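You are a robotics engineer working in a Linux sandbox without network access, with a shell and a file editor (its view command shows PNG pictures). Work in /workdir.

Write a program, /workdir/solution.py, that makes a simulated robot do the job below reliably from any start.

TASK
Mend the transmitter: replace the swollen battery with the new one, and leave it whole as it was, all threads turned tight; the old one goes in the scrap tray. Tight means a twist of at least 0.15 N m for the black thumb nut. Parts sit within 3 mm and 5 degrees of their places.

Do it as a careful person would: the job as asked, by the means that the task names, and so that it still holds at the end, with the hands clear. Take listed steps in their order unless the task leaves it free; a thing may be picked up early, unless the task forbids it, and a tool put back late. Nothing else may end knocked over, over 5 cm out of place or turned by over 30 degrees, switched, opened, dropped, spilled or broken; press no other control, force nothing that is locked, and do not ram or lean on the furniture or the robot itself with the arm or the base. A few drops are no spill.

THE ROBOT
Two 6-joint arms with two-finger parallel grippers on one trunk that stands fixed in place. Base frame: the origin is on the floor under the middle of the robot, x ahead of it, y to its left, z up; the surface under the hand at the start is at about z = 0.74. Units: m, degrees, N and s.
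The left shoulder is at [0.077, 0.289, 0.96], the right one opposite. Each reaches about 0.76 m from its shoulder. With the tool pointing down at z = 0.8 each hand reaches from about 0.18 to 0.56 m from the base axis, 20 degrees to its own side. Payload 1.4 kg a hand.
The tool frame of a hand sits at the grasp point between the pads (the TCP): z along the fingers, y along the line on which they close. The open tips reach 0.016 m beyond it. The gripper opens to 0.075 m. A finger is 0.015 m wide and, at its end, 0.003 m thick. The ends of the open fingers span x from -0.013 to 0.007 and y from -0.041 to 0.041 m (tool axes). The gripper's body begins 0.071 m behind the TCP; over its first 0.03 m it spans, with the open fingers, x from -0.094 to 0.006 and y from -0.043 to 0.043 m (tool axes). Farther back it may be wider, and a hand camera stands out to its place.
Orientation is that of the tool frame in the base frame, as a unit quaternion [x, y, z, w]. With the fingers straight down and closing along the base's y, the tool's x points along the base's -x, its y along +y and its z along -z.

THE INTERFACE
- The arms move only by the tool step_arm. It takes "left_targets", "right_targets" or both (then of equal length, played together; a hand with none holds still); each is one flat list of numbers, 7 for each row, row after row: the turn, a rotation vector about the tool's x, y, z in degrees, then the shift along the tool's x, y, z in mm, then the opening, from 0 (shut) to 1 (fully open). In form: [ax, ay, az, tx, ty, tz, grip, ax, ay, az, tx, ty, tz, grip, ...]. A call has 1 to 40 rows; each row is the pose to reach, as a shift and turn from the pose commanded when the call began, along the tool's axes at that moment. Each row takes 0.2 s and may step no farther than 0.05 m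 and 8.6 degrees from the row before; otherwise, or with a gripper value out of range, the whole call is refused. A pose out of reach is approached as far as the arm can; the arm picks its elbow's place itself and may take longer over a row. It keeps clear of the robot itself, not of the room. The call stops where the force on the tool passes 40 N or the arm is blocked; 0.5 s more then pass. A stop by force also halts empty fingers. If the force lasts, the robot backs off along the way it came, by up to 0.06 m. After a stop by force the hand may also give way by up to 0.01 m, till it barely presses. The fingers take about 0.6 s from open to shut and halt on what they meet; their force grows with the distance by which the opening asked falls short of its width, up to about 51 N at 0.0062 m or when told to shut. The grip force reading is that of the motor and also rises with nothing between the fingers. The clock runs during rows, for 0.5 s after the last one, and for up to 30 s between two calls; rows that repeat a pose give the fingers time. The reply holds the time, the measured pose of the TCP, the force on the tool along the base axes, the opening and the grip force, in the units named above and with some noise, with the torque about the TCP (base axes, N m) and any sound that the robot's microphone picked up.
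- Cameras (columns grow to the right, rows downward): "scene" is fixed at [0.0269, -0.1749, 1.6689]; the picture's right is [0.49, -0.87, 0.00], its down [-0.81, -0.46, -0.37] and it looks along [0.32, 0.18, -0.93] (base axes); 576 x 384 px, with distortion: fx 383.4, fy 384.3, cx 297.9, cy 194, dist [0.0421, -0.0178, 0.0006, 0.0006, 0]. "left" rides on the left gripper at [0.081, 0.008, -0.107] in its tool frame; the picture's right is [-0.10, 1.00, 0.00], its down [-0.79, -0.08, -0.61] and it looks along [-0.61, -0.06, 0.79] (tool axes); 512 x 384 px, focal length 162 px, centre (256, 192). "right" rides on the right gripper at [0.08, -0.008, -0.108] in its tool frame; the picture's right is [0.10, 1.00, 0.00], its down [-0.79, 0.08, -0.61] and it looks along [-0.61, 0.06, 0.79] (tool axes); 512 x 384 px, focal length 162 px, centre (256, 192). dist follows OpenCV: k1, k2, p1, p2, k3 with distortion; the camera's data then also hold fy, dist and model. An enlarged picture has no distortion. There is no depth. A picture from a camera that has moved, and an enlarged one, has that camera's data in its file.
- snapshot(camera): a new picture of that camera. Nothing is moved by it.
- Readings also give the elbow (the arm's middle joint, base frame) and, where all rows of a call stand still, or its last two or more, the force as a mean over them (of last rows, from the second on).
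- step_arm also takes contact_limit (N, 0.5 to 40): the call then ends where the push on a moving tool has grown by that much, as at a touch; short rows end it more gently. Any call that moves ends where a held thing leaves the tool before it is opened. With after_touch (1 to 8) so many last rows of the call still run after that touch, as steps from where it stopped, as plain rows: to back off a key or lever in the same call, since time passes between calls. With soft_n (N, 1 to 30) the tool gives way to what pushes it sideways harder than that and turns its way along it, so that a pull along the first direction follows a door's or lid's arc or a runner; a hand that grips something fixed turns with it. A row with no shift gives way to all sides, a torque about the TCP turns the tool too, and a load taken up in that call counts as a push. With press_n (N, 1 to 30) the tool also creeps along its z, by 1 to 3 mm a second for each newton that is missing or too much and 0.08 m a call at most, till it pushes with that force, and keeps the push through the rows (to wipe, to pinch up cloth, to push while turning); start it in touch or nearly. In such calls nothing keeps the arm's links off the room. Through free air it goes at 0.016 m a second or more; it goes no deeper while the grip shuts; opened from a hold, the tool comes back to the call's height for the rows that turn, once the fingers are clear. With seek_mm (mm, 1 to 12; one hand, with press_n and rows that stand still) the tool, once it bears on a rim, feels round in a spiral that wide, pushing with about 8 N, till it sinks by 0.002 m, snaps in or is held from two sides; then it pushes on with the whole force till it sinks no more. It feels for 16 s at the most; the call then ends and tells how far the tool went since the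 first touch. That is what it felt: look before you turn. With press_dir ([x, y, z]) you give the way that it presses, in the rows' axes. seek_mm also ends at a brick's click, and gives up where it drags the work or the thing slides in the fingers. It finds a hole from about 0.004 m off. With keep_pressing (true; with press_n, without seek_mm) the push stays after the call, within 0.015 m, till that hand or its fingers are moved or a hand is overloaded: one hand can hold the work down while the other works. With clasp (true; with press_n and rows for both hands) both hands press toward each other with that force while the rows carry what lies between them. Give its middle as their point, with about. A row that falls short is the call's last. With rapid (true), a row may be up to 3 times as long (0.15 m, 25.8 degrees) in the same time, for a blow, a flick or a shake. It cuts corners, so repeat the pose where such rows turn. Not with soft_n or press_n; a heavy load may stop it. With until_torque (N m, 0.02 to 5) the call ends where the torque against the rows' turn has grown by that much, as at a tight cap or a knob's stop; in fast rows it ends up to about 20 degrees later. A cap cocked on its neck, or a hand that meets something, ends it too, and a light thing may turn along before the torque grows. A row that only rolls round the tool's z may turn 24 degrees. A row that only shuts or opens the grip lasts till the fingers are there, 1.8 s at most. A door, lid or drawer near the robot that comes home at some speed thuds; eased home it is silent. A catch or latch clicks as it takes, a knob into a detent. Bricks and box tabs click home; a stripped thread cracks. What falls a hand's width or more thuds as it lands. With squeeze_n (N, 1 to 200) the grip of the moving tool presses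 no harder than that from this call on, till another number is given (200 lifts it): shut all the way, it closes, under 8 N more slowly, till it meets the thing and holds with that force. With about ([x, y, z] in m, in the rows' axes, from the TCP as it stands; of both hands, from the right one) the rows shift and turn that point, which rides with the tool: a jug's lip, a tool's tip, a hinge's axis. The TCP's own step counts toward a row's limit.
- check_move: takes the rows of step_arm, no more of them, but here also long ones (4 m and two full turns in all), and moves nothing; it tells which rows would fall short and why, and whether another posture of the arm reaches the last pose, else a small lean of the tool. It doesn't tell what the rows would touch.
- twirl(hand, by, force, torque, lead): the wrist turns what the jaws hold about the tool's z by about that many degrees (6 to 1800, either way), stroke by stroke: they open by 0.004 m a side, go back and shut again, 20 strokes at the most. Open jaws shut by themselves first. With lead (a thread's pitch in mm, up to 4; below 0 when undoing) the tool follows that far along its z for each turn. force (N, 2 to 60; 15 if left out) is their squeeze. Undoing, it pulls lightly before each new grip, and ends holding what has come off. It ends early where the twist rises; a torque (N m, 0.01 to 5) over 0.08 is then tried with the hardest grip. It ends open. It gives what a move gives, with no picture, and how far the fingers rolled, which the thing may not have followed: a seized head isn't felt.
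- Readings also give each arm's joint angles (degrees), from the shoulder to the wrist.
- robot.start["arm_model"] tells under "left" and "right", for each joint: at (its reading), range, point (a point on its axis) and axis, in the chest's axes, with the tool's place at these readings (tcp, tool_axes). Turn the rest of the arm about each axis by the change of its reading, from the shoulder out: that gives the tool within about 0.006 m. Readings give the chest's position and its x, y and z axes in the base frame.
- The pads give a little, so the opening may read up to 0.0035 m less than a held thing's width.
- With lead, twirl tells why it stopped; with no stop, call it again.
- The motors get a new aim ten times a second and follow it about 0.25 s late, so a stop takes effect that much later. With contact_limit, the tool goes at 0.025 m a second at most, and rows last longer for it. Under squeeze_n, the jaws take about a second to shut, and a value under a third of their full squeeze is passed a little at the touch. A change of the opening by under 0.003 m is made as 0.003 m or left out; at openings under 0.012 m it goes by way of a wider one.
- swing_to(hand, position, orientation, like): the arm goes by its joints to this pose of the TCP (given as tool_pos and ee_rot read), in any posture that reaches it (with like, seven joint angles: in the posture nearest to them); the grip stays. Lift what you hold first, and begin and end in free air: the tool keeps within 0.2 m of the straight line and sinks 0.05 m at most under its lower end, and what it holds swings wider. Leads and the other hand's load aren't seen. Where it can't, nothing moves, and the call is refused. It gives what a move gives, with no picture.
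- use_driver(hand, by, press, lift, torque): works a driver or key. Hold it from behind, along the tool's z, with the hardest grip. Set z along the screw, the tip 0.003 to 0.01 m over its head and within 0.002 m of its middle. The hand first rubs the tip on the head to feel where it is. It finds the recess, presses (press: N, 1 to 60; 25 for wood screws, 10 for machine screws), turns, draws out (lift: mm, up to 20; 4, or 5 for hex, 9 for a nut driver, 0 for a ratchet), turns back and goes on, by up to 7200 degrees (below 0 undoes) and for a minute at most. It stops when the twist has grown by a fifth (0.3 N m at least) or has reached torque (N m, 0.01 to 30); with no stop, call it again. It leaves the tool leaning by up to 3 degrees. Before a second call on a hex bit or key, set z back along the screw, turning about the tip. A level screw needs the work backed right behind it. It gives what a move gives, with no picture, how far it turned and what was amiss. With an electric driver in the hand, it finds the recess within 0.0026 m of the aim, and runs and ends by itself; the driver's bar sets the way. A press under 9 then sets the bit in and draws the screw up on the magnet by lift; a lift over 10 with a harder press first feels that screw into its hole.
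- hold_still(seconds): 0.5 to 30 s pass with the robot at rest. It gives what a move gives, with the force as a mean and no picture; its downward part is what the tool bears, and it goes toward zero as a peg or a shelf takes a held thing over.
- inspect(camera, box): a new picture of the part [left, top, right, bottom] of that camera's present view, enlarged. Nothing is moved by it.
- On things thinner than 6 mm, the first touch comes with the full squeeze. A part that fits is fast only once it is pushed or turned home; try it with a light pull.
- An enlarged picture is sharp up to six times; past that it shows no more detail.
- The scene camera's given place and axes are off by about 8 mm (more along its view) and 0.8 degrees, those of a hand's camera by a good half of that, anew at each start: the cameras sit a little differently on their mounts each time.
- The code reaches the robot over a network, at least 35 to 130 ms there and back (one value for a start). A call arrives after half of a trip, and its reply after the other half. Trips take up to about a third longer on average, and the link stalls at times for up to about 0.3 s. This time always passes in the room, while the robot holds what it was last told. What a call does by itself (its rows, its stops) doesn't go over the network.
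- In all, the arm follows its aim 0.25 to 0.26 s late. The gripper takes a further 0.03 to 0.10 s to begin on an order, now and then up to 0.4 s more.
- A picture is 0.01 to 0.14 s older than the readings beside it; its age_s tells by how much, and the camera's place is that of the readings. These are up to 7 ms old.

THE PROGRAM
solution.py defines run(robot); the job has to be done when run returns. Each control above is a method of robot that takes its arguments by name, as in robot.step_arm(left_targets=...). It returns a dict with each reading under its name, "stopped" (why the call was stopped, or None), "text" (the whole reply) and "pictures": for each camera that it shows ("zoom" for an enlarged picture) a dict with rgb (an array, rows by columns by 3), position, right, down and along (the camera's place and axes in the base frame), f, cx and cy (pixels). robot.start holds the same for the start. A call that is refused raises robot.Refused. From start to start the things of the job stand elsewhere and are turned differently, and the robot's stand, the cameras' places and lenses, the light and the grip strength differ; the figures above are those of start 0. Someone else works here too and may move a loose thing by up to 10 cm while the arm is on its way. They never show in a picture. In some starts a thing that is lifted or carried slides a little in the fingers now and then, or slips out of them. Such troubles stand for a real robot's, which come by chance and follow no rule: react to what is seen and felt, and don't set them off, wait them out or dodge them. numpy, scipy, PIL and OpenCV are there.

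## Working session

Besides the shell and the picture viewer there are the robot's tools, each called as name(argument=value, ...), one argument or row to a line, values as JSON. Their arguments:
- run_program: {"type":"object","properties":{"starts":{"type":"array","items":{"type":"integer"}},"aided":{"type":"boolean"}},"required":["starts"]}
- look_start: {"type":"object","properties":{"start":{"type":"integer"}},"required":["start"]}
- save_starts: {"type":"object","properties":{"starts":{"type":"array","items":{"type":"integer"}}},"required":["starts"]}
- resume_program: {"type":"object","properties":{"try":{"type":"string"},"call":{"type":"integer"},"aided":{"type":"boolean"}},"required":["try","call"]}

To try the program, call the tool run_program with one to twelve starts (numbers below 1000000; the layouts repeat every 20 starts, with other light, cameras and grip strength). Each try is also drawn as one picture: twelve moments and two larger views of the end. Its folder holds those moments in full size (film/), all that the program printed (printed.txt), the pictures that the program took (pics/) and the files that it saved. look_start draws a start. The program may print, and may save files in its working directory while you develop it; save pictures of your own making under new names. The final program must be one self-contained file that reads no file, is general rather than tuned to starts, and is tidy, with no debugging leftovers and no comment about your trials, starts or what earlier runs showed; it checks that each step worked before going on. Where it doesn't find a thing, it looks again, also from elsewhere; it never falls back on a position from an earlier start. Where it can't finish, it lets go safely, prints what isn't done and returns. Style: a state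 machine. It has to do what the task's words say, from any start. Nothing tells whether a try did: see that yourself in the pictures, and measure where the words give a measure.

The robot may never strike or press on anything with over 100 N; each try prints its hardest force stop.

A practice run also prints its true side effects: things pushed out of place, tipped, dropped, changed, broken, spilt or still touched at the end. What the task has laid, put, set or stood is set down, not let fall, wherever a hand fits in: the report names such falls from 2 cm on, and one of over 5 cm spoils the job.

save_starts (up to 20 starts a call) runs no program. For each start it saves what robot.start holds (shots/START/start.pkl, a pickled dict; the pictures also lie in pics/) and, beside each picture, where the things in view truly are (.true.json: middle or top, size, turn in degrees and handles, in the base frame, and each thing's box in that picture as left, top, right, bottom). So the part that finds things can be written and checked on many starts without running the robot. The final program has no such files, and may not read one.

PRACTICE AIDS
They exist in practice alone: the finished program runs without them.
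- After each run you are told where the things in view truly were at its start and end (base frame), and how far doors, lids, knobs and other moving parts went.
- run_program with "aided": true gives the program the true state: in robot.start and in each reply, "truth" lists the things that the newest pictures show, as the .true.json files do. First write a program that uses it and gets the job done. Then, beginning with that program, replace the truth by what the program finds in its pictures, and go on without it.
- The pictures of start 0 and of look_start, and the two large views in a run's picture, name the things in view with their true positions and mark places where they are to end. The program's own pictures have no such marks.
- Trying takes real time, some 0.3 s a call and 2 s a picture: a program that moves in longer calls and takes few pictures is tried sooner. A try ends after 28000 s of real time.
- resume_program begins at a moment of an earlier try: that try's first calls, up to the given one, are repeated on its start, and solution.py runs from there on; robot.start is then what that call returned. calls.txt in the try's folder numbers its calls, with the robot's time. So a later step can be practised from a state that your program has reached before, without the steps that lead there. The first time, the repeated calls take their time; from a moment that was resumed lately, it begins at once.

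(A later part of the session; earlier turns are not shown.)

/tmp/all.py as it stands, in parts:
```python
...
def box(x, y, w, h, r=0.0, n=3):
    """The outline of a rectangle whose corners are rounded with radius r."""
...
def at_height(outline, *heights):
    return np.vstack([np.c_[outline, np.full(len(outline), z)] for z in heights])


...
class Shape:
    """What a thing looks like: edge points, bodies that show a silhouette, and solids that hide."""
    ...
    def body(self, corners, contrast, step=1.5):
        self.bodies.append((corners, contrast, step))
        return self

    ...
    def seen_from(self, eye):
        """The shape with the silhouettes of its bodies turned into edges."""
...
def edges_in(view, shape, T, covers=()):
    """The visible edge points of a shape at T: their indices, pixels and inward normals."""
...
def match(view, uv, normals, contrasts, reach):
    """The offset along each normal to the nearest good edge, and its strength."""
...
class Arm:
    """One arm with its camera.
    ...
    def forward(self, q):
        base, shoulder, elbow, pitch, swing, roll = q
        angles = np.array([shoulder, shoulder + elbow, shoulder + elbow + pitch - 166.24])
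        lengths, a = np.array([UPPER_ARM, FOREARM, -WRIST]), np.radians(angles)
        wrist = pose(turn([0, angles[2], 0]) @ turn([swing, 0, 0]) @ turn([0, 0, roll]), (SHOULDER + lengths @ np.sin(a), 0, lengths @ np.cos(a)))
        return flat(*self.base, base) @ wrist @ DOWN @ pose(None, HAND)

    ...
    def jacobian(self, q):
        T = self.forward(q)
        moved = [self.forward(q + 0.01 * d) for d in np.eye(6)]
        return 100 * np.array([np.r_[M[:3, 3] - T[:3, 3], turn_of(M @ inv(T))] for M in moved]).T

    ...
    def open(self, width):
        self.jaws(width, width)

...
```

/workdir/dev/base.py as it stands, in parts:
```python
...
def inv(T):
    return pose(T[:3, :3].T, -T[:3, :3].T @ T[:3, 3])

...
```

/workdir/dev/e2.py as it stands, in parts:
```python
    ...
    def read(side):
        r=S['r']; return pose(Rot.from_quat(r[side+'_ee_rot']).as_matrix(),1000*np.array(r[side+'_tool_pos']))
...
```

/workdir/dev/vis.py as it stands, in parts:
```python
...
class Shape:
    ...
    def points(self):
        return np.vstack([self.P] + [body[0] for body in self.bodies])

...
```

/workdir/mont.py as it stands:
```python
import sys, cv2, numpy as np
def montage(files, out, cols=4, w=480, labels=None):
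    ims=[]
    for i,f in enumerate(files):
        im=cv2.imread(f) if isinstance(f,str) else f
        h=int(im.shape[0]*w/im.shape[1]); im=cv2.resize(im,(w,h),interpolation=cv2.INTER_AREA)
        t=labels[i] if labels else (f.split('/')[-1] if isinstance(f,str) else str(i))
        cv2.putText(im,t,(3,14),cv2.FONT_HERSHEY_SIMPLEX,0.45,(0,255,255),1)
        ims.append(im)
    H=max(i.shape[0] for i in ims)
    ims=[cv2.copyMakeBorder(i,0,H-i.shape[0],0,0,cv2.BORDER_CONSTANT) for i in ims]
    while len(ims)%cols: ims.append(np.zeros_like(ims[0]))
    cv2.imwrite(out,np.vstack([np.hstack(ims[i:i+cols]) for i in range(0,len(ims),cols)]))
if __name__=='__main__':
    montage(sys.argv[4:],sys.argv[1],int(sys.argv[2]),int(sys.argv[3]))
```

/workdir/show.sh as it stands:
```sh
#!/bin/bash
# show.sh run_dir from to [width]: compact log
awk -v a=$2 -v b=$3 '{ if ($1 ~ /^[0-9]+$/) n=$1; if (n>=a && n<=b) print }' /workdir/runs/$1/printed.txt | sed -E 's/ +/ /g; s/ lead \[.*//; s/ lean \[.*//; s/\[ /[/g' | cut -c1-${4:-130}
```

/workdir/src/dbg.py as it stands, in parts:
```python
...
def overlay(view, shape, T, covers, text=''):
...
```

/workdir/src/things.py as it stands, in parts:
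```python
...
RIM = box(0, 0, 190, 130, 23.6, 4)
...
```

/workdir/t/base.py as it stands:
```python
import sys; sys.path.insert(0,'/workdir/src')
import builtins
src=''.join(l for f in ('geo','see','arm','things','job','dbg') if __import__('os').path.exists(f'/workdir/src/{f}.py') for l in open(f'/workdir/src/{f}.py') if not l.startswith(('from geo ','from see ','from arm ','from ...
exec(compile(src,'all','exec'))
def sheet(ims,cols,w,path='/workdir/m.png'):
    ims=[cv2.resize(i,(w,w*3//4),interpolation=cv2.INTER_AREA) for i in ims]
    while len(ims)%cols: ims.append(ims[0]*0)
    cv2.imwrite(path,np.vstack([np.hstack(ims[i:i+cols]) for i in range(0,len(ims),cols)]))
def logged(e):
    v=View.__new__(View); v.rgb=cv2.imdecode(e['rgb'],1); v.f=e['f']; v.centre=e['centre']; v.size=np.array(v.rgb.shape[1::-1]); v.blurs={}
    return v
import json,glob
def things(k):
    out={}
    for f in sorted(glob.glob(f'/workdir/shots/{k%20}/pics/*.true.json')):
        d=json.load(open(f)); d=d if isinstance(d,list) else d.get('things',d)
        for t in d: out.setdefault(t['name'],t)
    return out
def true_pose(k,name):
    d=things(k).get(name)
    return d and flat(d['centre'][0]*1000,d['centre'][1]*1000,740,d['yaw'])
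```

```bash
cd /workdir && show(){ awk -v a=$2 -v b=$3 '$1>=a && $1<=b' runs/$1/printed.txt | grep -E "align|dipped| \. [lr] " | sed -E 's/ +/ /g; s/\[ /[/g; s/ F \[.*lead/ lead/; s/ \. [lr] t[0-9]+//' | cut -c1-120; }; show 023_start18 403 443; echo; show 023_start18 467 500; echo; show 023_start8 364 372
```

```text
 404 [372.0 311.8 802.0 y154.7 t0.4] lead [-0.21 0.55 0.33 -0.33 -0.33 -0.29]
 406 align [0.7 0.6 17.2 y-0.1 t0.4] miss [3.8 -6.3 2.9 -3.9] h [9.1 9.1]
 407 [371.9 312.3 795.8 y155.0 t0.2] lead [-0.24 0.51 0.53 -0.7 0.37 0.23]
 408 align [0.4 0.4 11.2 y0.2 t0.2] miss [1.8 -2.1 1. -1.2] h [3.3 3. ]
 409 [372.1 312.4 794.7 y154.9 t0.1] lead [-0.2 0.45 0.35 -0.58 0.28 -0.2 ]
 410 align [0.3 0.6 10.2 y0.1 t0.0] miss [1.3 -1.1 0.7 -0.6] h [2.2 2.2]
 411 [372.1 312.4 794.9 y154.9 t0.0] lead [-0.2 0.45 0.35 -0.73 0.37 -0.3 ]
 412 align [0.3 0.6 10.2 y0.1 t0.1] miss [1.2 -1.1 0.7 -0.6] h [2.2 2.2]
 413 [372.4 312.4 794.9 y154.9 t0.1] lead [-0.21 0.49 0.31 -0.76 0.48 -0.29]
 414 align [0.2 0.8 10.1 y0.1 t0.1] miss [1. -0.8 0.7 -0.4] h [2. 2.2]
 415 [372.4 312.4 794.9 y154.9 t0.1] lead [-0.21 0.49 0.31 -0.87 0.56 -0.29]
 416 align [0.2 0.8 10.1 y0.1 t0.1] miss [1. -0.8 0.6 -0.4] h [2. 2.2]
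 417 [375.3 312.5 793.5 y154.9 t0.8] lead [-0.2 0.39 0.22 -0.08 0.56 -0.31]
 418 align [-1.3 3.5 8.7 y0.1 t0.8] miss [-1.3 3.6 -1. 2.7] h [-0.1 1.5]
 419 [370.6 312.8 795.5 y154.8 t0.3] lead [-0.17 -0.92 -0.31 0.19 0.31 -0.25]
 420 align [0.5 -0.8 10.1 y-0.1 t0.2] miss [1.3 -2.7 1. -1.8] h [2.4 1.9]
 421 [373.4 312.5 796.2 y154.7 t0.6] lead [-0.14 -0.55 -0.36 -0.19 0.36 -0.17]
 422 align [-0.8 1.7 11.5 y-0.1 t0.5] miss [0.2 -0.7 0.3 -0.3] h [3. 4.]
 423 [373.4 312.8 796.6 y154.7 t0.4] lead [-0.18 -0.63 -0.22 -0.59 0.33 -0.14]
 424 align [-0.8 1.9 11.6 y-0.1 t0.4] miss [0.2 -0.7 0.2 -0.2] h [3.2 4.1]
 425 [373.5 312.8 796.6 y154.7 t0.5] lead [-0.19 -0.54 -0.32 -0.55 0.36 -0.12]
 426 align [-0.9 1.9 11.6 y-0.1 t0.5] miss [0.1 -0.6 0.2 -0.2] h [3.1 4.1]
 427 [374.5 313.0 796.2 y154.8 t0.7] lead [-0.26 -0.57 -0.3 -0.38 0.4 0.31]
 428 align [-1.2 2.6 11.5 y-0.2 t0.7] miss [-0.4 0.4 -0.1 0.6] h [2.8 4.2]
 429 [374.4 313.1 796.6 y154.7 t0.7] lead [-0.16 -0.5 -0.39 0.25 0.18 0.42]
 430 align [-1.7 2.4 11.6 y-0.1 t0.7] miss [-0.8 0.2 -0.6 0.3] h [2.9 4.3]
 431 [374.2 312.5 796.5 y155.0 t0.6] lead [-0.19 -0.63 -0.23 0.12 -0.21 0.12]
 432 align [-1.1 2.8 11.5 y0.1 t0.6] miss [0. 0.5 -0.2 0.6] h [3. 4.1]
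 433 [374.3 312.8 796.6 y155.0 t0.6] lead [-0.24 -0.63 -0.2 0.16 -0.21 0.17]
 435 [374.1 312.5 796.4 y154.9 t0.6] lead [-0.18 0.69 -0.28 0.22 -0.21 0.22]
 436 [373.4 312.3 795.7 y154.9 t0.4] lead [-0.23 0.85 -0.21 0.07 -0.04 0.27]
 437 [372.1 313.3 793.6 y155.0 t0.2] lead [-0.36 0.77 -0.19 0.03 -0.13 0.29]
 438 [370.5 312.8 790.5 y155.0 t0.6] lead [-0.28 0.59 -0.29 0.19 -0.11 0.21]
 439 [370.7 313.0 790.3 y155.0 t0.6] lead [-0.31 0.88 -0.25 0.21 -0.11 0.25]
 440 [370.8 312.9 788.9 y154.9 t0.7] lead [-0.27 0.94 -0.18 0.32 -0.13 0.32]
 441 [370.8 312.4 786.6 y154.8 t0.8] lead [-0.17 0.89 -0.19 0.62 -0.15 0.32]
 443 dipped [0.3 -0.5 2.1 y-0.0 t0.5] [-5.5 -6.4]

 468 [343.7 328.0 826.9 y154.3 t19.7] lead [0.5 -1.02 0.35 -0.56 -1.08 -0.64]
 470 align [-1.3 2.6 27.8 y-0.1 t0.5] miss [2. -2.5 2.6 -3.7] h [10.4 9.3]
 471 [340.9 330.6 818.3 y154.4 t19.4] lead [-0.18 0.08 0.59 -0.99 -0.49 0.28]
 472 align [-2.7 -0.6 19.5 y-0.2 t0.4] miss [-2.3 -1.3 -2. -2.1] h [1.6 1.9]
 473 [341.0 330.4 817.8 y154.7 t19.6] lead [-0.13 0.17 0.3 -0.65 -0.92 0.61]
 474 align [-2.5 -0.6 19.2 y0.1 t0.2] miss [-2. -1.4 -1.9 -1.4] h [1.3 1.3]
 475 [341.1 330.4 818.0 y154.8 t19.6] lead [-0.2 0.11 0.36 -0.78 -1.17 0.95]
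 476 align [-2.9 -0.5 19.3 y0.1 t0.2] miss [-2.5 -1.3 -2.2 -1.5] h [1.2 1.5]
 477 [341.4 330.2 818.0 y155.1 t19.7] lead [-0.2 0.14 0.3 -0.67 -1.57 1.1 ]
 478 align [-3.1 -0.1 19.2 y0.4 t0.2] miss [-2.4 -1.1 -2.2 -0.7] h [1.1 1.4]
 479 [341.6 330.0 818.0 y155.2 t19.8] lead [-0.22 0.08 0.38 -0.72 -1.87 1.38]
 480 align [-3.2 0.0 19.3 y0.5 t0.3] miss [-2.5 -1.1 -2.1 -0.6] h [1. 1.6]
 481 [342.1 329.6 818.5 y155.6 t19.8] lead [-0.1 0.16 0.37 -0.59 -2.45 1.05]
 482 align [-3.4 0.5 19.5 y0.9 t0.3] miss [-2.3 -1.1 -2. 0.3] h [1.2 1.7]
 483 [342.2 329.8 818.3 y155.9 t20.0] lead [-0.25 0.2 0.34 0.09 -2.75 0.94]
 484 align [-3.3 0.8 19.6 y1.1 t0.4] miss [-2.1 -0.9 -1.7 0.7] h [1. 1.8]
 485 [341.9 329.3 818.3 y155.3 t19.9] lead [-0.16 0.17 0.4 0.05 -3.05 0.24]
 486 align [-2.9 0.5 19.7 y0.7 t0.4] miss [-2. -0.9 -1.5 -0.1] h [1.1 2. ]
 487 [342.2 328.5 818.3 y155.2 t19.9] lead [0.02 0.12 0.43 0.16 -3.43 0.17]
 488 align [-2.9 0.5 19.6 y0.7 t0.4] miss [-2.1 -0.8 -1.6 -0. ] h [1.1 1.9]
 489 [341.7 329.5 818.3 y155.1 t19.9] lead [-0.33 0.12 0.45 0.08 -3.47 0.61]
 490 align [-2.6 0.4 19.6 y0.4 t0.6] miss [-2. -0.5 -1.4 -0.7] h [0.8 2.1]
 491 [341.9 328.2 818.3 y154.9 t20.0] lead [-0.11 0.09 0.47 0.07 -3.61 1. ]
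 492 align [-2.6 0.4 19.6 y0.3 t0.7] miss [-2.1 -0.4 -1.4 -0.7] h [0.8 2.2]
 493 [340.9 325.7 818.1 y155.4 t20.4] lead [-0.23 0.2 0.21 0.17 -2.91 1.07]
 494 align [0.9 0.7 19.4 y0.4 t1.7] miss [0.9 0.7 2.3 -0.7] h [-0.7 2.6]
 495 [339.3 328.1 819.5 y154.7 t19.5] lead [-0.51 -0.82 0.16 0.05 0.04 0.33]
 496 align [-0.8 -1.5 20.5 y0.5 t0.3] miss [0.5 -3.5 0.7 -2.7] h [2.8 2.4]
 497 [340.3 327.9 819.0 y154.5 t19.9] lead [-0.64 -0.86 0.11 -0.73 -0.34 0.03]
 499 [339.9 326.5 818.1 y154.3 t19.7] lead [-0.37 0.39 0.14 -0.78 -0.35 0. ]
 500 [340.8 326.0 816.6 y154.2 t19.8] lead [-0.26 0.46 0.07 -0.27 -0.33 -0.01]

 364 align [0.5 1.9 11.3 y0.1 t0.3] miss [-0.4 0.2 -0.4 0.1 -0.4 0. -0.3 0.2] h [3.5 3.5 3.2 3.2]
 366 [405.0 171.0 775.3 y-170.2 t0.4] lead [0.46 0.33 0.35 -0.08 -0.24 -0.49]
 367 [404.2 171.2 773.8 y-170.4 t0.6] lead [0.44 0.4 0.3 -0.03 -0.15 -0.36]
 368 [404.1 172.4 773.6 y-170.1 t0.7] lead [0.24 0.67 0.26 -0.07 -0.11 -0.39]
 369 [403.8 171.9 773.4 y-170.3 t0.7] lead [0.33 0.96 0.22 -0.02 -0.11 -0.37]
 370 [404.3 172.5 773.4 y-170.1 t0.7] lead [0.22 1.2 0.31 -0.06 -0.11 -0.37]
 372 dipped [-0.5 -2.7 7.7 y0.1 t0.5] [-0.5 -0.5 -0.1 -0.1]
```

```bash
cd /workdir && awk -v a=346 -v b=375 '{ if ($1 ~ /^[0-9]+$/) n=$1; if (n>=a && n<=b) print }' runs/023_start8/printed.txt | sed -E 's/ +/ /g; s/\[ /[/g; s/ F \[.*lead/ lead/; s/ \. [lr] t[0-9]+//; s/ lean.*//' | cut -c1-130; echo; awk -v a=338 -v b=350 '{ if ($1 ~ /^[0-9]+$/) n=$1; if (n>=a && n<=b) print }' runs/023_start18/printed.txt | sed -E 's/ +/ /g; s/\[ /[/g; s/ F \[.*lead/ lead/; s/ \. [lr] t[0-9]+//; s/ lean.*//' | cut -c1-130
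```

```text
 346 [406.0 172.1 776.8 y-170.1 t0.4] lead [0.2 -1.36 -0.48 0.12 0.12 0.31]
 347 fit track q=0.94 d [-2. 0.6 0.6] [-0. 0. 0.2] at [408.7 172.5 740.6 y-80.4 t0.0]
 347 align [-0.2 -0.8 9.6 y0.1 t0.3] miss [-0.6 -1.5 -0.7 -1.6 -0.7 -1.8 -0.6 -1.7] h [1.5 1.6 1.7 1.6]
 348 [409.3 171.2 777.8 y-170.0 t0.3] lead [0.18 -1.26 -0.11 -0.46 0.12 0.22]
 349 fit track q=0.95 d [0.4 0.5 -0.4] [0. -0. 0.1] at [409.3 172.2 739.6 y-80.3 t0.0]
 349 align [1.0 2.0 11.6 y0.1 t0.4] miss [-0. 0.2 -0.1 0.1 0. -0. 0.1 0.1] h [3.8 3.8 3.5 3.5]
 truth new battery [412. 172. 766.] yaw -83.0 tilt 1 rel [1.7 2. 26. ]
 351 [410.5 171.4 777.7 y-169.8 t0.4] lead [0.12 0.27 -0.08 -0.21 0.03 0.06]
 352 [410.7 170.6 777.4 y-169.9 t0.6] lead [0.24 0.53 -0.09 -0.07 -0.01 0.04]
 353 [409.6 171.1 775.4 y-169.7 t0.2] lead [0.19 0.51 -0.12 -0.09 0.01 -0.13]
 354 [408.8 171.7 773.4 y-169.8 t0.2] lead [0.14 0.42 -0.02 -0.17 0.04 0.03]
 355 [409.0 171.8 773.2 y-169.8 t0.2] lead [0.12 0.66 0.03 -0.16 0.04 0.05]
 356 [409.1 171.7 773.1 y-169.8 t0.0] lead [0.11 1.04 -0.14 0.07 0.1 0.07]
 357 fit new battery q=0.93 d [-0. -0. 0.1] [0. 0. -0.] at [411.1 172.2 751.6 y-80.0 t0.3]
 358 fit track q=0.93 d [-0.3 -0.3 -0.8] [-0. -0. -0.] at [408.9 172.4 739.2 y-80.4 t0.0]
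 358 dipped [0.6 2.0 7.4 y0.4 t0.3] [-0.6 -0.5 -0.7 -0.8]
 truth new battery [412. 173. 762.] yaw -83.0 tilt 1 rel [0.7 2.2 22. ]
 360 [408.0 171.3 776.2 y-169.9 t0.4] lead [0.27 -1.53 -0.43 0.14 -0.03 0.02]
 361 fit new battery q=0.95 d [0. 0. -0.] [0. -0.1 -0. ] at [409.9 171.8 754.7 y-80.1 t0.4]
 362 fit track q=0.93 d [0.3 -0.6 1.4] [0. 0. -0.1] at [408.4 172.1 741.4 y-80.5 t0.0]
 362 align [0.5 1.5 8.3 y0.4 t0.3] miss [0.3 1.5 0.2 1.2 0.6 1.2 0.6 1.4] h [0.2 0.4 0.4 0.2]
 363 [408.9 171.4 777.7 y-170.1 t0.1] lead [0.34 -1.48 1.17 -0.52 -0.52 -0.49]
 364 fit track q=0.95 d [0.2 0.6 -0.2] [-0. 0. 0.1] at [409.0 172.0 739.8 y-80.5 t0.0]
 364 align [0.5 1.9 11.3 y0.1 t0.3] miss [-0.4 0.2 -0.4 0.1 -0.4 0. -0.3 0.2] h [3.5 3.5 3.2 3.2]
 truth new battery [411. 173. 766.] yaw -83.0 tilt 1 rel [0.6 1.2 26. ]
 366 [405.0 171.0 775.3 y-170.2 t0.4] lead [0.46 0.33 0.35 -0.08 -0.24 -0.49]
 367 [404.2 171.2 773.8 y-170.4 t0.6] lead [0.44 0.4 0.3 -0.03 -0.15 -0.36]
 368 [404.1 172.4 773.6 y-170.1 t0.7] lead [0.24 0.67 0.26 -0.07 -0.11 -0.39]
 369 [403.8 171.9 773.4 y-170.3 t0.7] lead [0.33 0.96 0.22 -0.02 -0.11 -0.37]
 370 [404.3 172.5 773.4 y-170.1 t0.7] lead [0.22 1.2 0.31 -0.06 -0.11 -0.37]
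 371 fit new battery q=0.95 d [0. -0. 0.] [-0.1 -0. -0. ] at [406.0 172.8 751.8 y-80.3 t0.5]
 372 fit track q=0.93 d [-0.9 -0.1 -0.9] [-0. 0. 0.1] at [408.7 172.8 739.1 y-80.4 t0.0]
 372 dipped [-0.5 -2.7 7.7 y0.1 t0.5] [-0.5 -0.5 -0.1 -0.1]
 truth new battery [407. 173. 762.] yaw -83.0 tilt 0 rel [0.1 -2.8 22. ]
 374 [403.4 172.9 776.9 y-170.1 t1.0] lead [0.24 -1.61 -0.29 -0.09 -0.19 -0.38]
 375 fit new battery q=0.95 d [0. -0. 0.] [0. -0. 0.] at [405.0 173.3 755.3 y-80.3 t0.8]

 338 [349.8 323.8 777.3 y154.6 t11.5] lead [-0.39 0.26 0.35 0.36 0.41 0.39]
 339 fit track q=0.90 d [0.7 0.3 -0.1] [-0. -0. -0.] at [345.0 324.6 739.9 y-115.2 t0.0]
 339 align [-1.3 1.7 9.5 y0.0 t0.4] miss [-0.8 0.6 -0.8 0.6 -0.8 0.7 -0.8 0.7] h [1.6 1.7 1.3 1.3]
 340 [348.7 323.0 777.0 y154.5 t11.6] lead [-0.32 0.16 0.3 0.37 -0.24 0.45]
 341 fit track q=0.91 d [0.7 -0.2 0.1] [-0. -0. -0.1] at [344.5 324.0 740.1 y-115.3 t0.1]
 341 align [-0.7 1.1 8.9 y0.0 t0.3] miss [-0.4 0.4 -0.4 0.5 -0.4 0.5 -0.4 0.5] h [1.1 1. 0.8 0.8]
 truth new battery [348. 325. 764.] yaw -114.0 tilt 0 rel [-1.2 0.8 24. ]
 343 [345.9 323.7 774.7 y154.6 t11.9] lead [-0.46 0.4 -0.21 0.69 -0.21 0.47]
 344 [345.7 323.2 774.5 y154.5 t11.9] lead [-0.32 0.81 -0.32 0.8 -0.3 0.42]
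 345 [345.5 323.1 774.5 y154.6 t12.1] lead [-0.3 1.11 -0.23 0.66 -0.32 0.31]
 346 fit new battery q=0.80 d [-0. -0.2 0.4] [-0.4 -0.2 -0.1] at [342.3 324.4 751.9 y-115.3 t0.7]
 347 fit track q=0.89 d [-0.1 0.8 -0.1] [0. -0. 0.1] at [345.3 323.8 739.9 y-115.3 t0.0]
 347 dipped [0.8 -3.0 7.0 y-0.1 t0.7] [-1.2 -1.3 -0.8 -0.7]
 truth new battery [344. 325. 762.] yaw -114.0 tilt 1 rel [0.4 -2.8 22. ]
 349 [346.1 323.4 777.1 y154.6 t11.7] lead [-0.38 -0.74 -0.46 0.78 -0.26 0.39]
 350 fit new battery q=0.86 d [0. -0.1 0.2] [-0.2 -0.1 -0. ] at [342.9 324.8 754.6 y-115.4 t0.6]
```

```bash
cd /workdir/runs/023_start13 && ./../../show.sh 023_start13 434 446 150 | grep -v " \. l"; python3 ../../mont.py /workdir/m.png 3 500 fit_0437_transmitter.jpg fit_0440_track.jpg fit_0442_track.jpg fit_0472_track.jpg ../023_start18/fit_0505_track.jpg ../023_start18/fit_0560_faceplate.jpg
```

```text
 434 fit face plate q=1.00 d [0.5 -0.2 -0. ] [-0. -0.1 0.1] at [318.0 382.2 763.7 y0.5 t0.5]
 434 == carry t=527 cpu=17 face plate seat
 436 fit face plate q=0.97 d [0. -0.1 0. ] [-0. 0. -0.] at [373.1 170.8 812.8 y-92.1 t1.1]
 437 fit transmitter q=0.91 d [1.6 -1.6 -1.9] [-1.7 -1.6 -2. ] at [323.9 170.5 738.1 y-93.6 t2.3]
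 437 == insert t=532 cpu=17 face plate seat
 439 fit face plate q=1.00 d [0. 0. 0.] [0. -0. 0.] at [323.9 172.1 800.0 y-94.0 t0.5]
 440 fit track q=0.77 d [-1.4 -1.4 0.8] [-0. 0. 0.] at [325.7 174.7 740.8 y-93.6 t0.0]
 440 align [2.7 -1.7 25.2 y-0.4 t0.5] miss [0.5 -6.9 0.8 -6.6] h [7.4 7.7]
 442 fit track q=0.44 d [-2.5 0.7 0.1] [-0. 0. 0.2] at [326.6 177.1 740.1 y-93.4 t0.0]
 443 fit transmitter q=0.42 d [-1.2 3. 12.3] [10.8 1. 0.5] at [328.7 175.7 752.3 y-93.0 t10.9]
 444 fit transmitter q=0.37 d [2.1 0.8 -3.8] [1.3 0.7 0.5] at [326.4 172.5 736.2 y-93.1 t1.5]
insert: the transmitter is not where it was
 444 == recover t=536 cpu=18 face plate seat
 445 == carry t=537 cpu=18 face plate table
```

View /workdir/m.png

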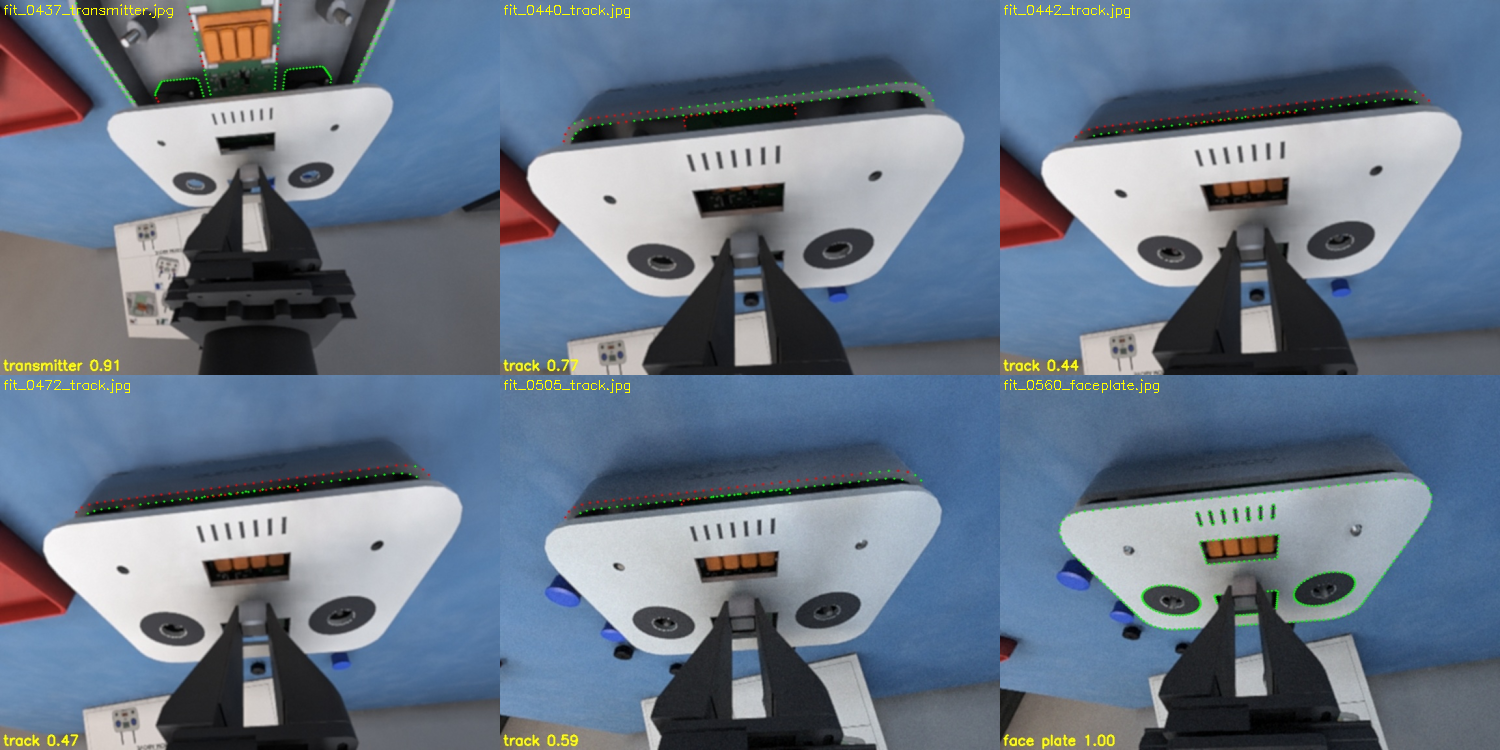

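```bash
cd /workdir && cat > t/t8.py <<'E'
from base import *
GREY=np.array([1.0,0,-0.75])
ims=[]
for s in (0,8,13,18):
    L=pickle.load(open(f'/workdir/runs/023_start{s}/log.pkl','rb'))
    n=int(sorted(glob.glob(f'/workdir/runs/023_start{s}/ck_*_insert.pkl'))[-2].split('ck_')[1][:4])
    es=[e for e in L if e['name']=='track' and e['call']>n][:3]
    for e in es[:3]:
        v=logged(e); T=e['T']; row=[]
        for z0,inset in ((0,0),(2,0),(3,1),(4,0),(6,0)):
            sh=Shape().body(np.vstack([at_height(box(0,0,190-2*inset,130-2*inset,23.6-inset,4),z0),at_height(RIM,z0+inset+.1,34)]),GREY,3).seen_from(inv(T)[:3,3])
            i,uv,nn=edges_in(v,sh,T,e['covers']); off,st=match(v,uv,nn,sh.contrasts[i],5)
            P=sh.points[i]; low=P[:,2]<z0+2; side=(P[:,2]>8)&(P[:,2]<30)
            row.append(f'{np.median(off[low]):.1f}/{np.median(st[low]):.0f} {np.median(off[side]):.1f}/{np.median(st[side]):.0f}')
        print(s,e['call'],row)
    sh=Shape().body(at_height(RIM,2,34),GREY,3)
    ims.append(overlay(v,sh,T,e['covers']))
sheet(ims,2,740)
E
cd t && python3 t8.py
```

```text
0 443 ['1.2/1 0.6/5', '0.3/1 0.5/5', '-1.1/1 0.5/5', '-0.9/1 0.6/5', '1.9/1 0.6/5']
0 445 ['0.7/1 0.6/5', '0.2/1 0.6/5', '-1.0/1 0.6/5', '-0.8/1 0.6/5', '1.6/1 0.6/5']
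0 447 ['1.0/1 0.6/5', '0.3/1 0.6/5', '-1.0/1 0.8/5', '-0.9/1 0.7/5', '1.5/1 0.6/5']
8 474 ['1.1/2 0.8/8', '0.2/2 0.8/7', '-0.9/2 0.7/7', '-0.9/2 0.7/7', '-2.2/2 0.8/8']
8 476 ['0.8/2 0.9/7', '0.0/3 0.8/6', '-0.8/2 0.7/6', '-0.6/3 0.8/6', '-2.2/2 0.9/7']
8 478 ['0.9/3 0.6/9', '0.1/3 0.6/7', '-1.0/3 0.6/7', '-1.0/3 0.6/7', '-2.5/3 0.5/8']
13 440 ['0.8/1 0.4/4', '-0.6/1 0.4/4', '-2.1/1 0.1/4', '-2.0/1 0.2/4', '-3.4/1 0.5/4']
13 442 ['-0.2/1 0.3/4', '-0.9/1 0.1/3', '-2.2/1 0.2/3', '-2.1/1 0.4/3', '-3.2/1 0.3/4']
13 470 ['0.7/1 -0.3/2', '-0.6/1 -0.2/2', '-2.2/1 -0.4/2', '-2.0/1 -0.4/2', '-3.3/1 -0.6/2']
18 470 ['-0.2/1 0.4/6', '0.2/2 0.3/6', '0.5/2 0.5/6', '0.8/2 0.4/6', '-0.2/2 0.4/6']
18 472 ['0.7/2 1.2/5', '1.1/2 1.1/5', '0.6/2 1.0/5', '0.6/2 1.2/5', '-0.3/2 1.1/5']
18 474 ['0.6/2 1.2/7', '0.8/2 1.1/6', '0.6/2 1.3/6', '0.6/2 1.2/6', '-0.1/2 1.2/7']
```

View /workdir/m.png

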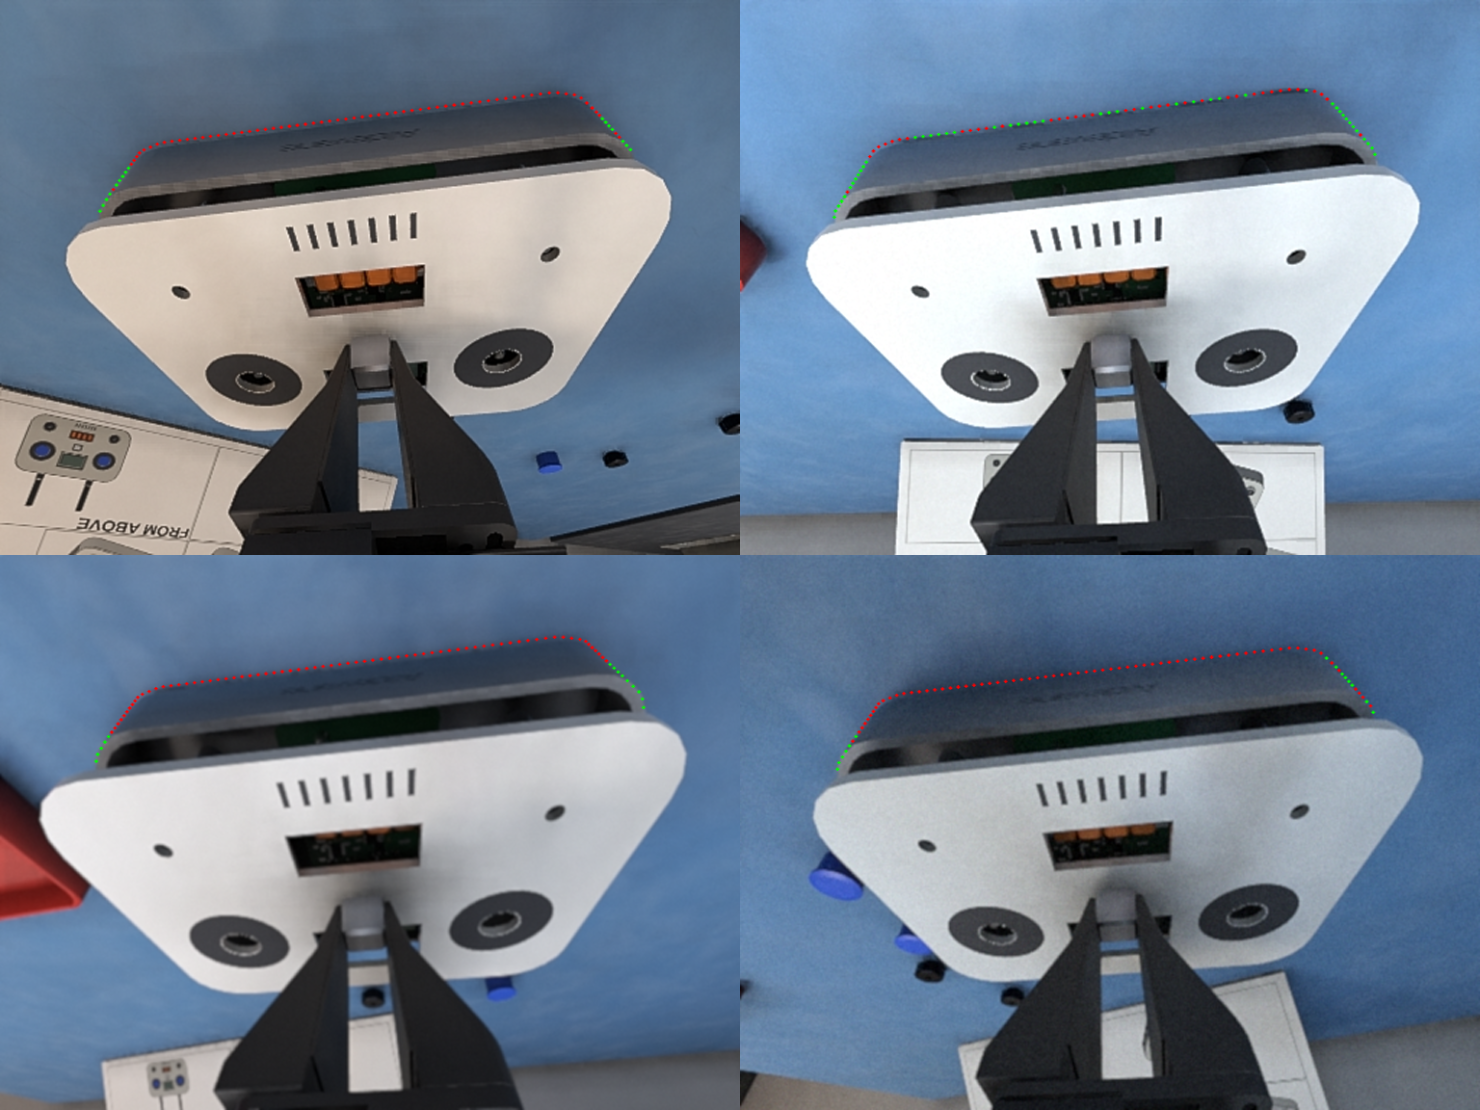

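```bash
cd /workdir/t && cat > t9.py <<'E'
from base import *
np.set_printoptions(precision=2,suppress=True)
class R:
    Refused=KeyError; calls=0
for k in (0,3):
    r=R(); r.start=pickle.load(open(f'/workdir/shots/{k}/start.pkl','rb'))
    for side in ('left','right'):
        a=Arm(r,side,None); m=r.start['arm_model'][side]
        print(side,a.q,r.start[side+'_joint angles'], a.base)
        if k==0: print(np.array(m['axis'])); print(a.jacobian(a.q)[3:].T)
out,mount=pickle.load(open('/workdir/runs/022_start18/stair.pkl','rb'))
d=np.array([o[1]-np.array(o[2])[[0,1,3,4,5,6]]*(-1,1,1,1,1,1) for o in out]); print(d.mean(0),d.std(0))
# all checkpoints
class U(pickle.Unpickler):
    def persistent_load(self,k): return None if k=='robot' else globals()[k]
    def find_class(self,m,n): return globals()[n] if n in globals() and isinstance(globals()[n],type) else super().find_class(m,n)
for s in (19,8,13):
  rows={'left':[],'right':[]}
  for f in sorted(glob.glob(f'/workdir/runs/023_start{s}/ck_*.pkl')):
    job,_=U(open(f,'rb')).load()
    for a in job.arms:
        j=np.array(a.reply[a.side+'_joint angles'])[[0,1,3,4,5,6]]
        q=j*((-1,1,1,1,1,1) if a.side=='left' else (1,1,1,1,-1,-1))-(0,0,13.76,0,90 if a.side=='left' else -90,0)
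        rows[a.side].append(np.r_[q-a.q,a.forward(q)[:3,3]-a.read[:3,3]])
  for k,v in rows.items(): v=np.unique(np.array(v),axis=0); print(s,k,len(v),v.mean(0),v.std(0))
E
python3 t9.py
```

```text
left [-33.26  19.42  72.06  75.85  -0.43  32.8 ] [33.2, 19.3, 0.0, 86.0, 75.7, 89.6, 32.8] [ 60.  300.1 960. ]
[[ 0.    0.   -1.  ]
 [ 0.55  0.84  0.  ]
 [ 0.    0.    0.  ]
 [ 0.55  0.84  0.  ]
 [ 0.55  0.84  0.  ]
 [ 0.84 -0.55 -0.02]
 [ 0.02 -0.    1.  ]]
[[-0.   -0.    1.  ]
 [ 0.55  0.84 -0.  ]
 [ 0.55  0.84 -0.  ]
 [ 0.55  0.84 -0.  ]
 [ 0.84 -0.55 -0.02]
 [ 0.02 -0.    1.  ]]
right [ 14.78  11.24  82.3   72.36   0.38 -14.9 ] [14.8, 11.3, 0.0, 95.9, 72.4, 89.6, 14.8] [  60.  -299.9  960. ]
[[ 0.    0.    1.  ]
 [-0.26  0.97  0.  ]
 [ 0.    0.    0.  ]
 [-0.26  0.97  0.  ]
 [-0.26  0.97  0.  ]
 [-0.97 -0.26 -0.01]
 [ 0.    0.01 -1.  ]]
[[-0.   -0.    1.  ]
 [-0.26  0.97 -0.  ]
 [-0.26  0.97 -0.  ]
 [-0.26  0.97 -0.  ]
 [ 0.97  0.26  0.01]
 [-0.   -0.01  1.  ]]
left [-8.66  3.39 80.1  82.35  0.41  8.43] [8.6, 3.3, 0.0, 94.0, 82.3, 90.4, 8.5] [ 59.8 300.  960. ]
right [ 48.59  25.8   62.72  77.38   0.3  -48.25] [48.6, 25.8, 0.0, 76.6, 77.3, 89.7, 48.3] [  59.8 -300.   960. ]
[  0.02  -0.01 -13.8    0.03 -90.    -0.01] [0.04 0.05 0.06 0.06 0.05 0.05]
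19 left 67 [-0.03  0.01  0.01 -0.01  0.    0.04 -0.08 -0.22 -0.06] [0.04 0.06 0.09 0.08 0.05 0.06 0.26 0.22 0.25]
19 right 16 [-0.02 -0.08  0.19 -0.11  0.01  0.04 -0.17 -0.23 -0.13] [0.04 0.11 0.22 0.15 0.07 0.06 0.28 0.21 0.22]
8 left 91 [ 0.    0.02  0.01 -0.02  0.    0.01 -0.02  0.01 -0.13] [0.04 0.05 0.08 0.08 0.06 0.06 0.24 0.23 0.24]
8 right 9 [-0.    0.03 -0.01  0.   -0.02  0.03  0.04 -0.05 -0.13] [0.03 0.04 0.06 0.06 0.05 0.03 0.3  0.24 0.16]
13 left 94 [-0.01  0.01 -0.01  0.01 -0.01  0.02 -0.02 -0.08 -0.02] [0.04 0.05 0.08 0.08 0.06 0.06 0.24 0.23 0.21]
13 right 2 [-0.04  0.02 -0.06  0.06  0.04  0.08  0.1  -0.18  0.17] [0.   0.01 0.03 0.01 0.04 0.03 0.05 0.17 0.15]
```

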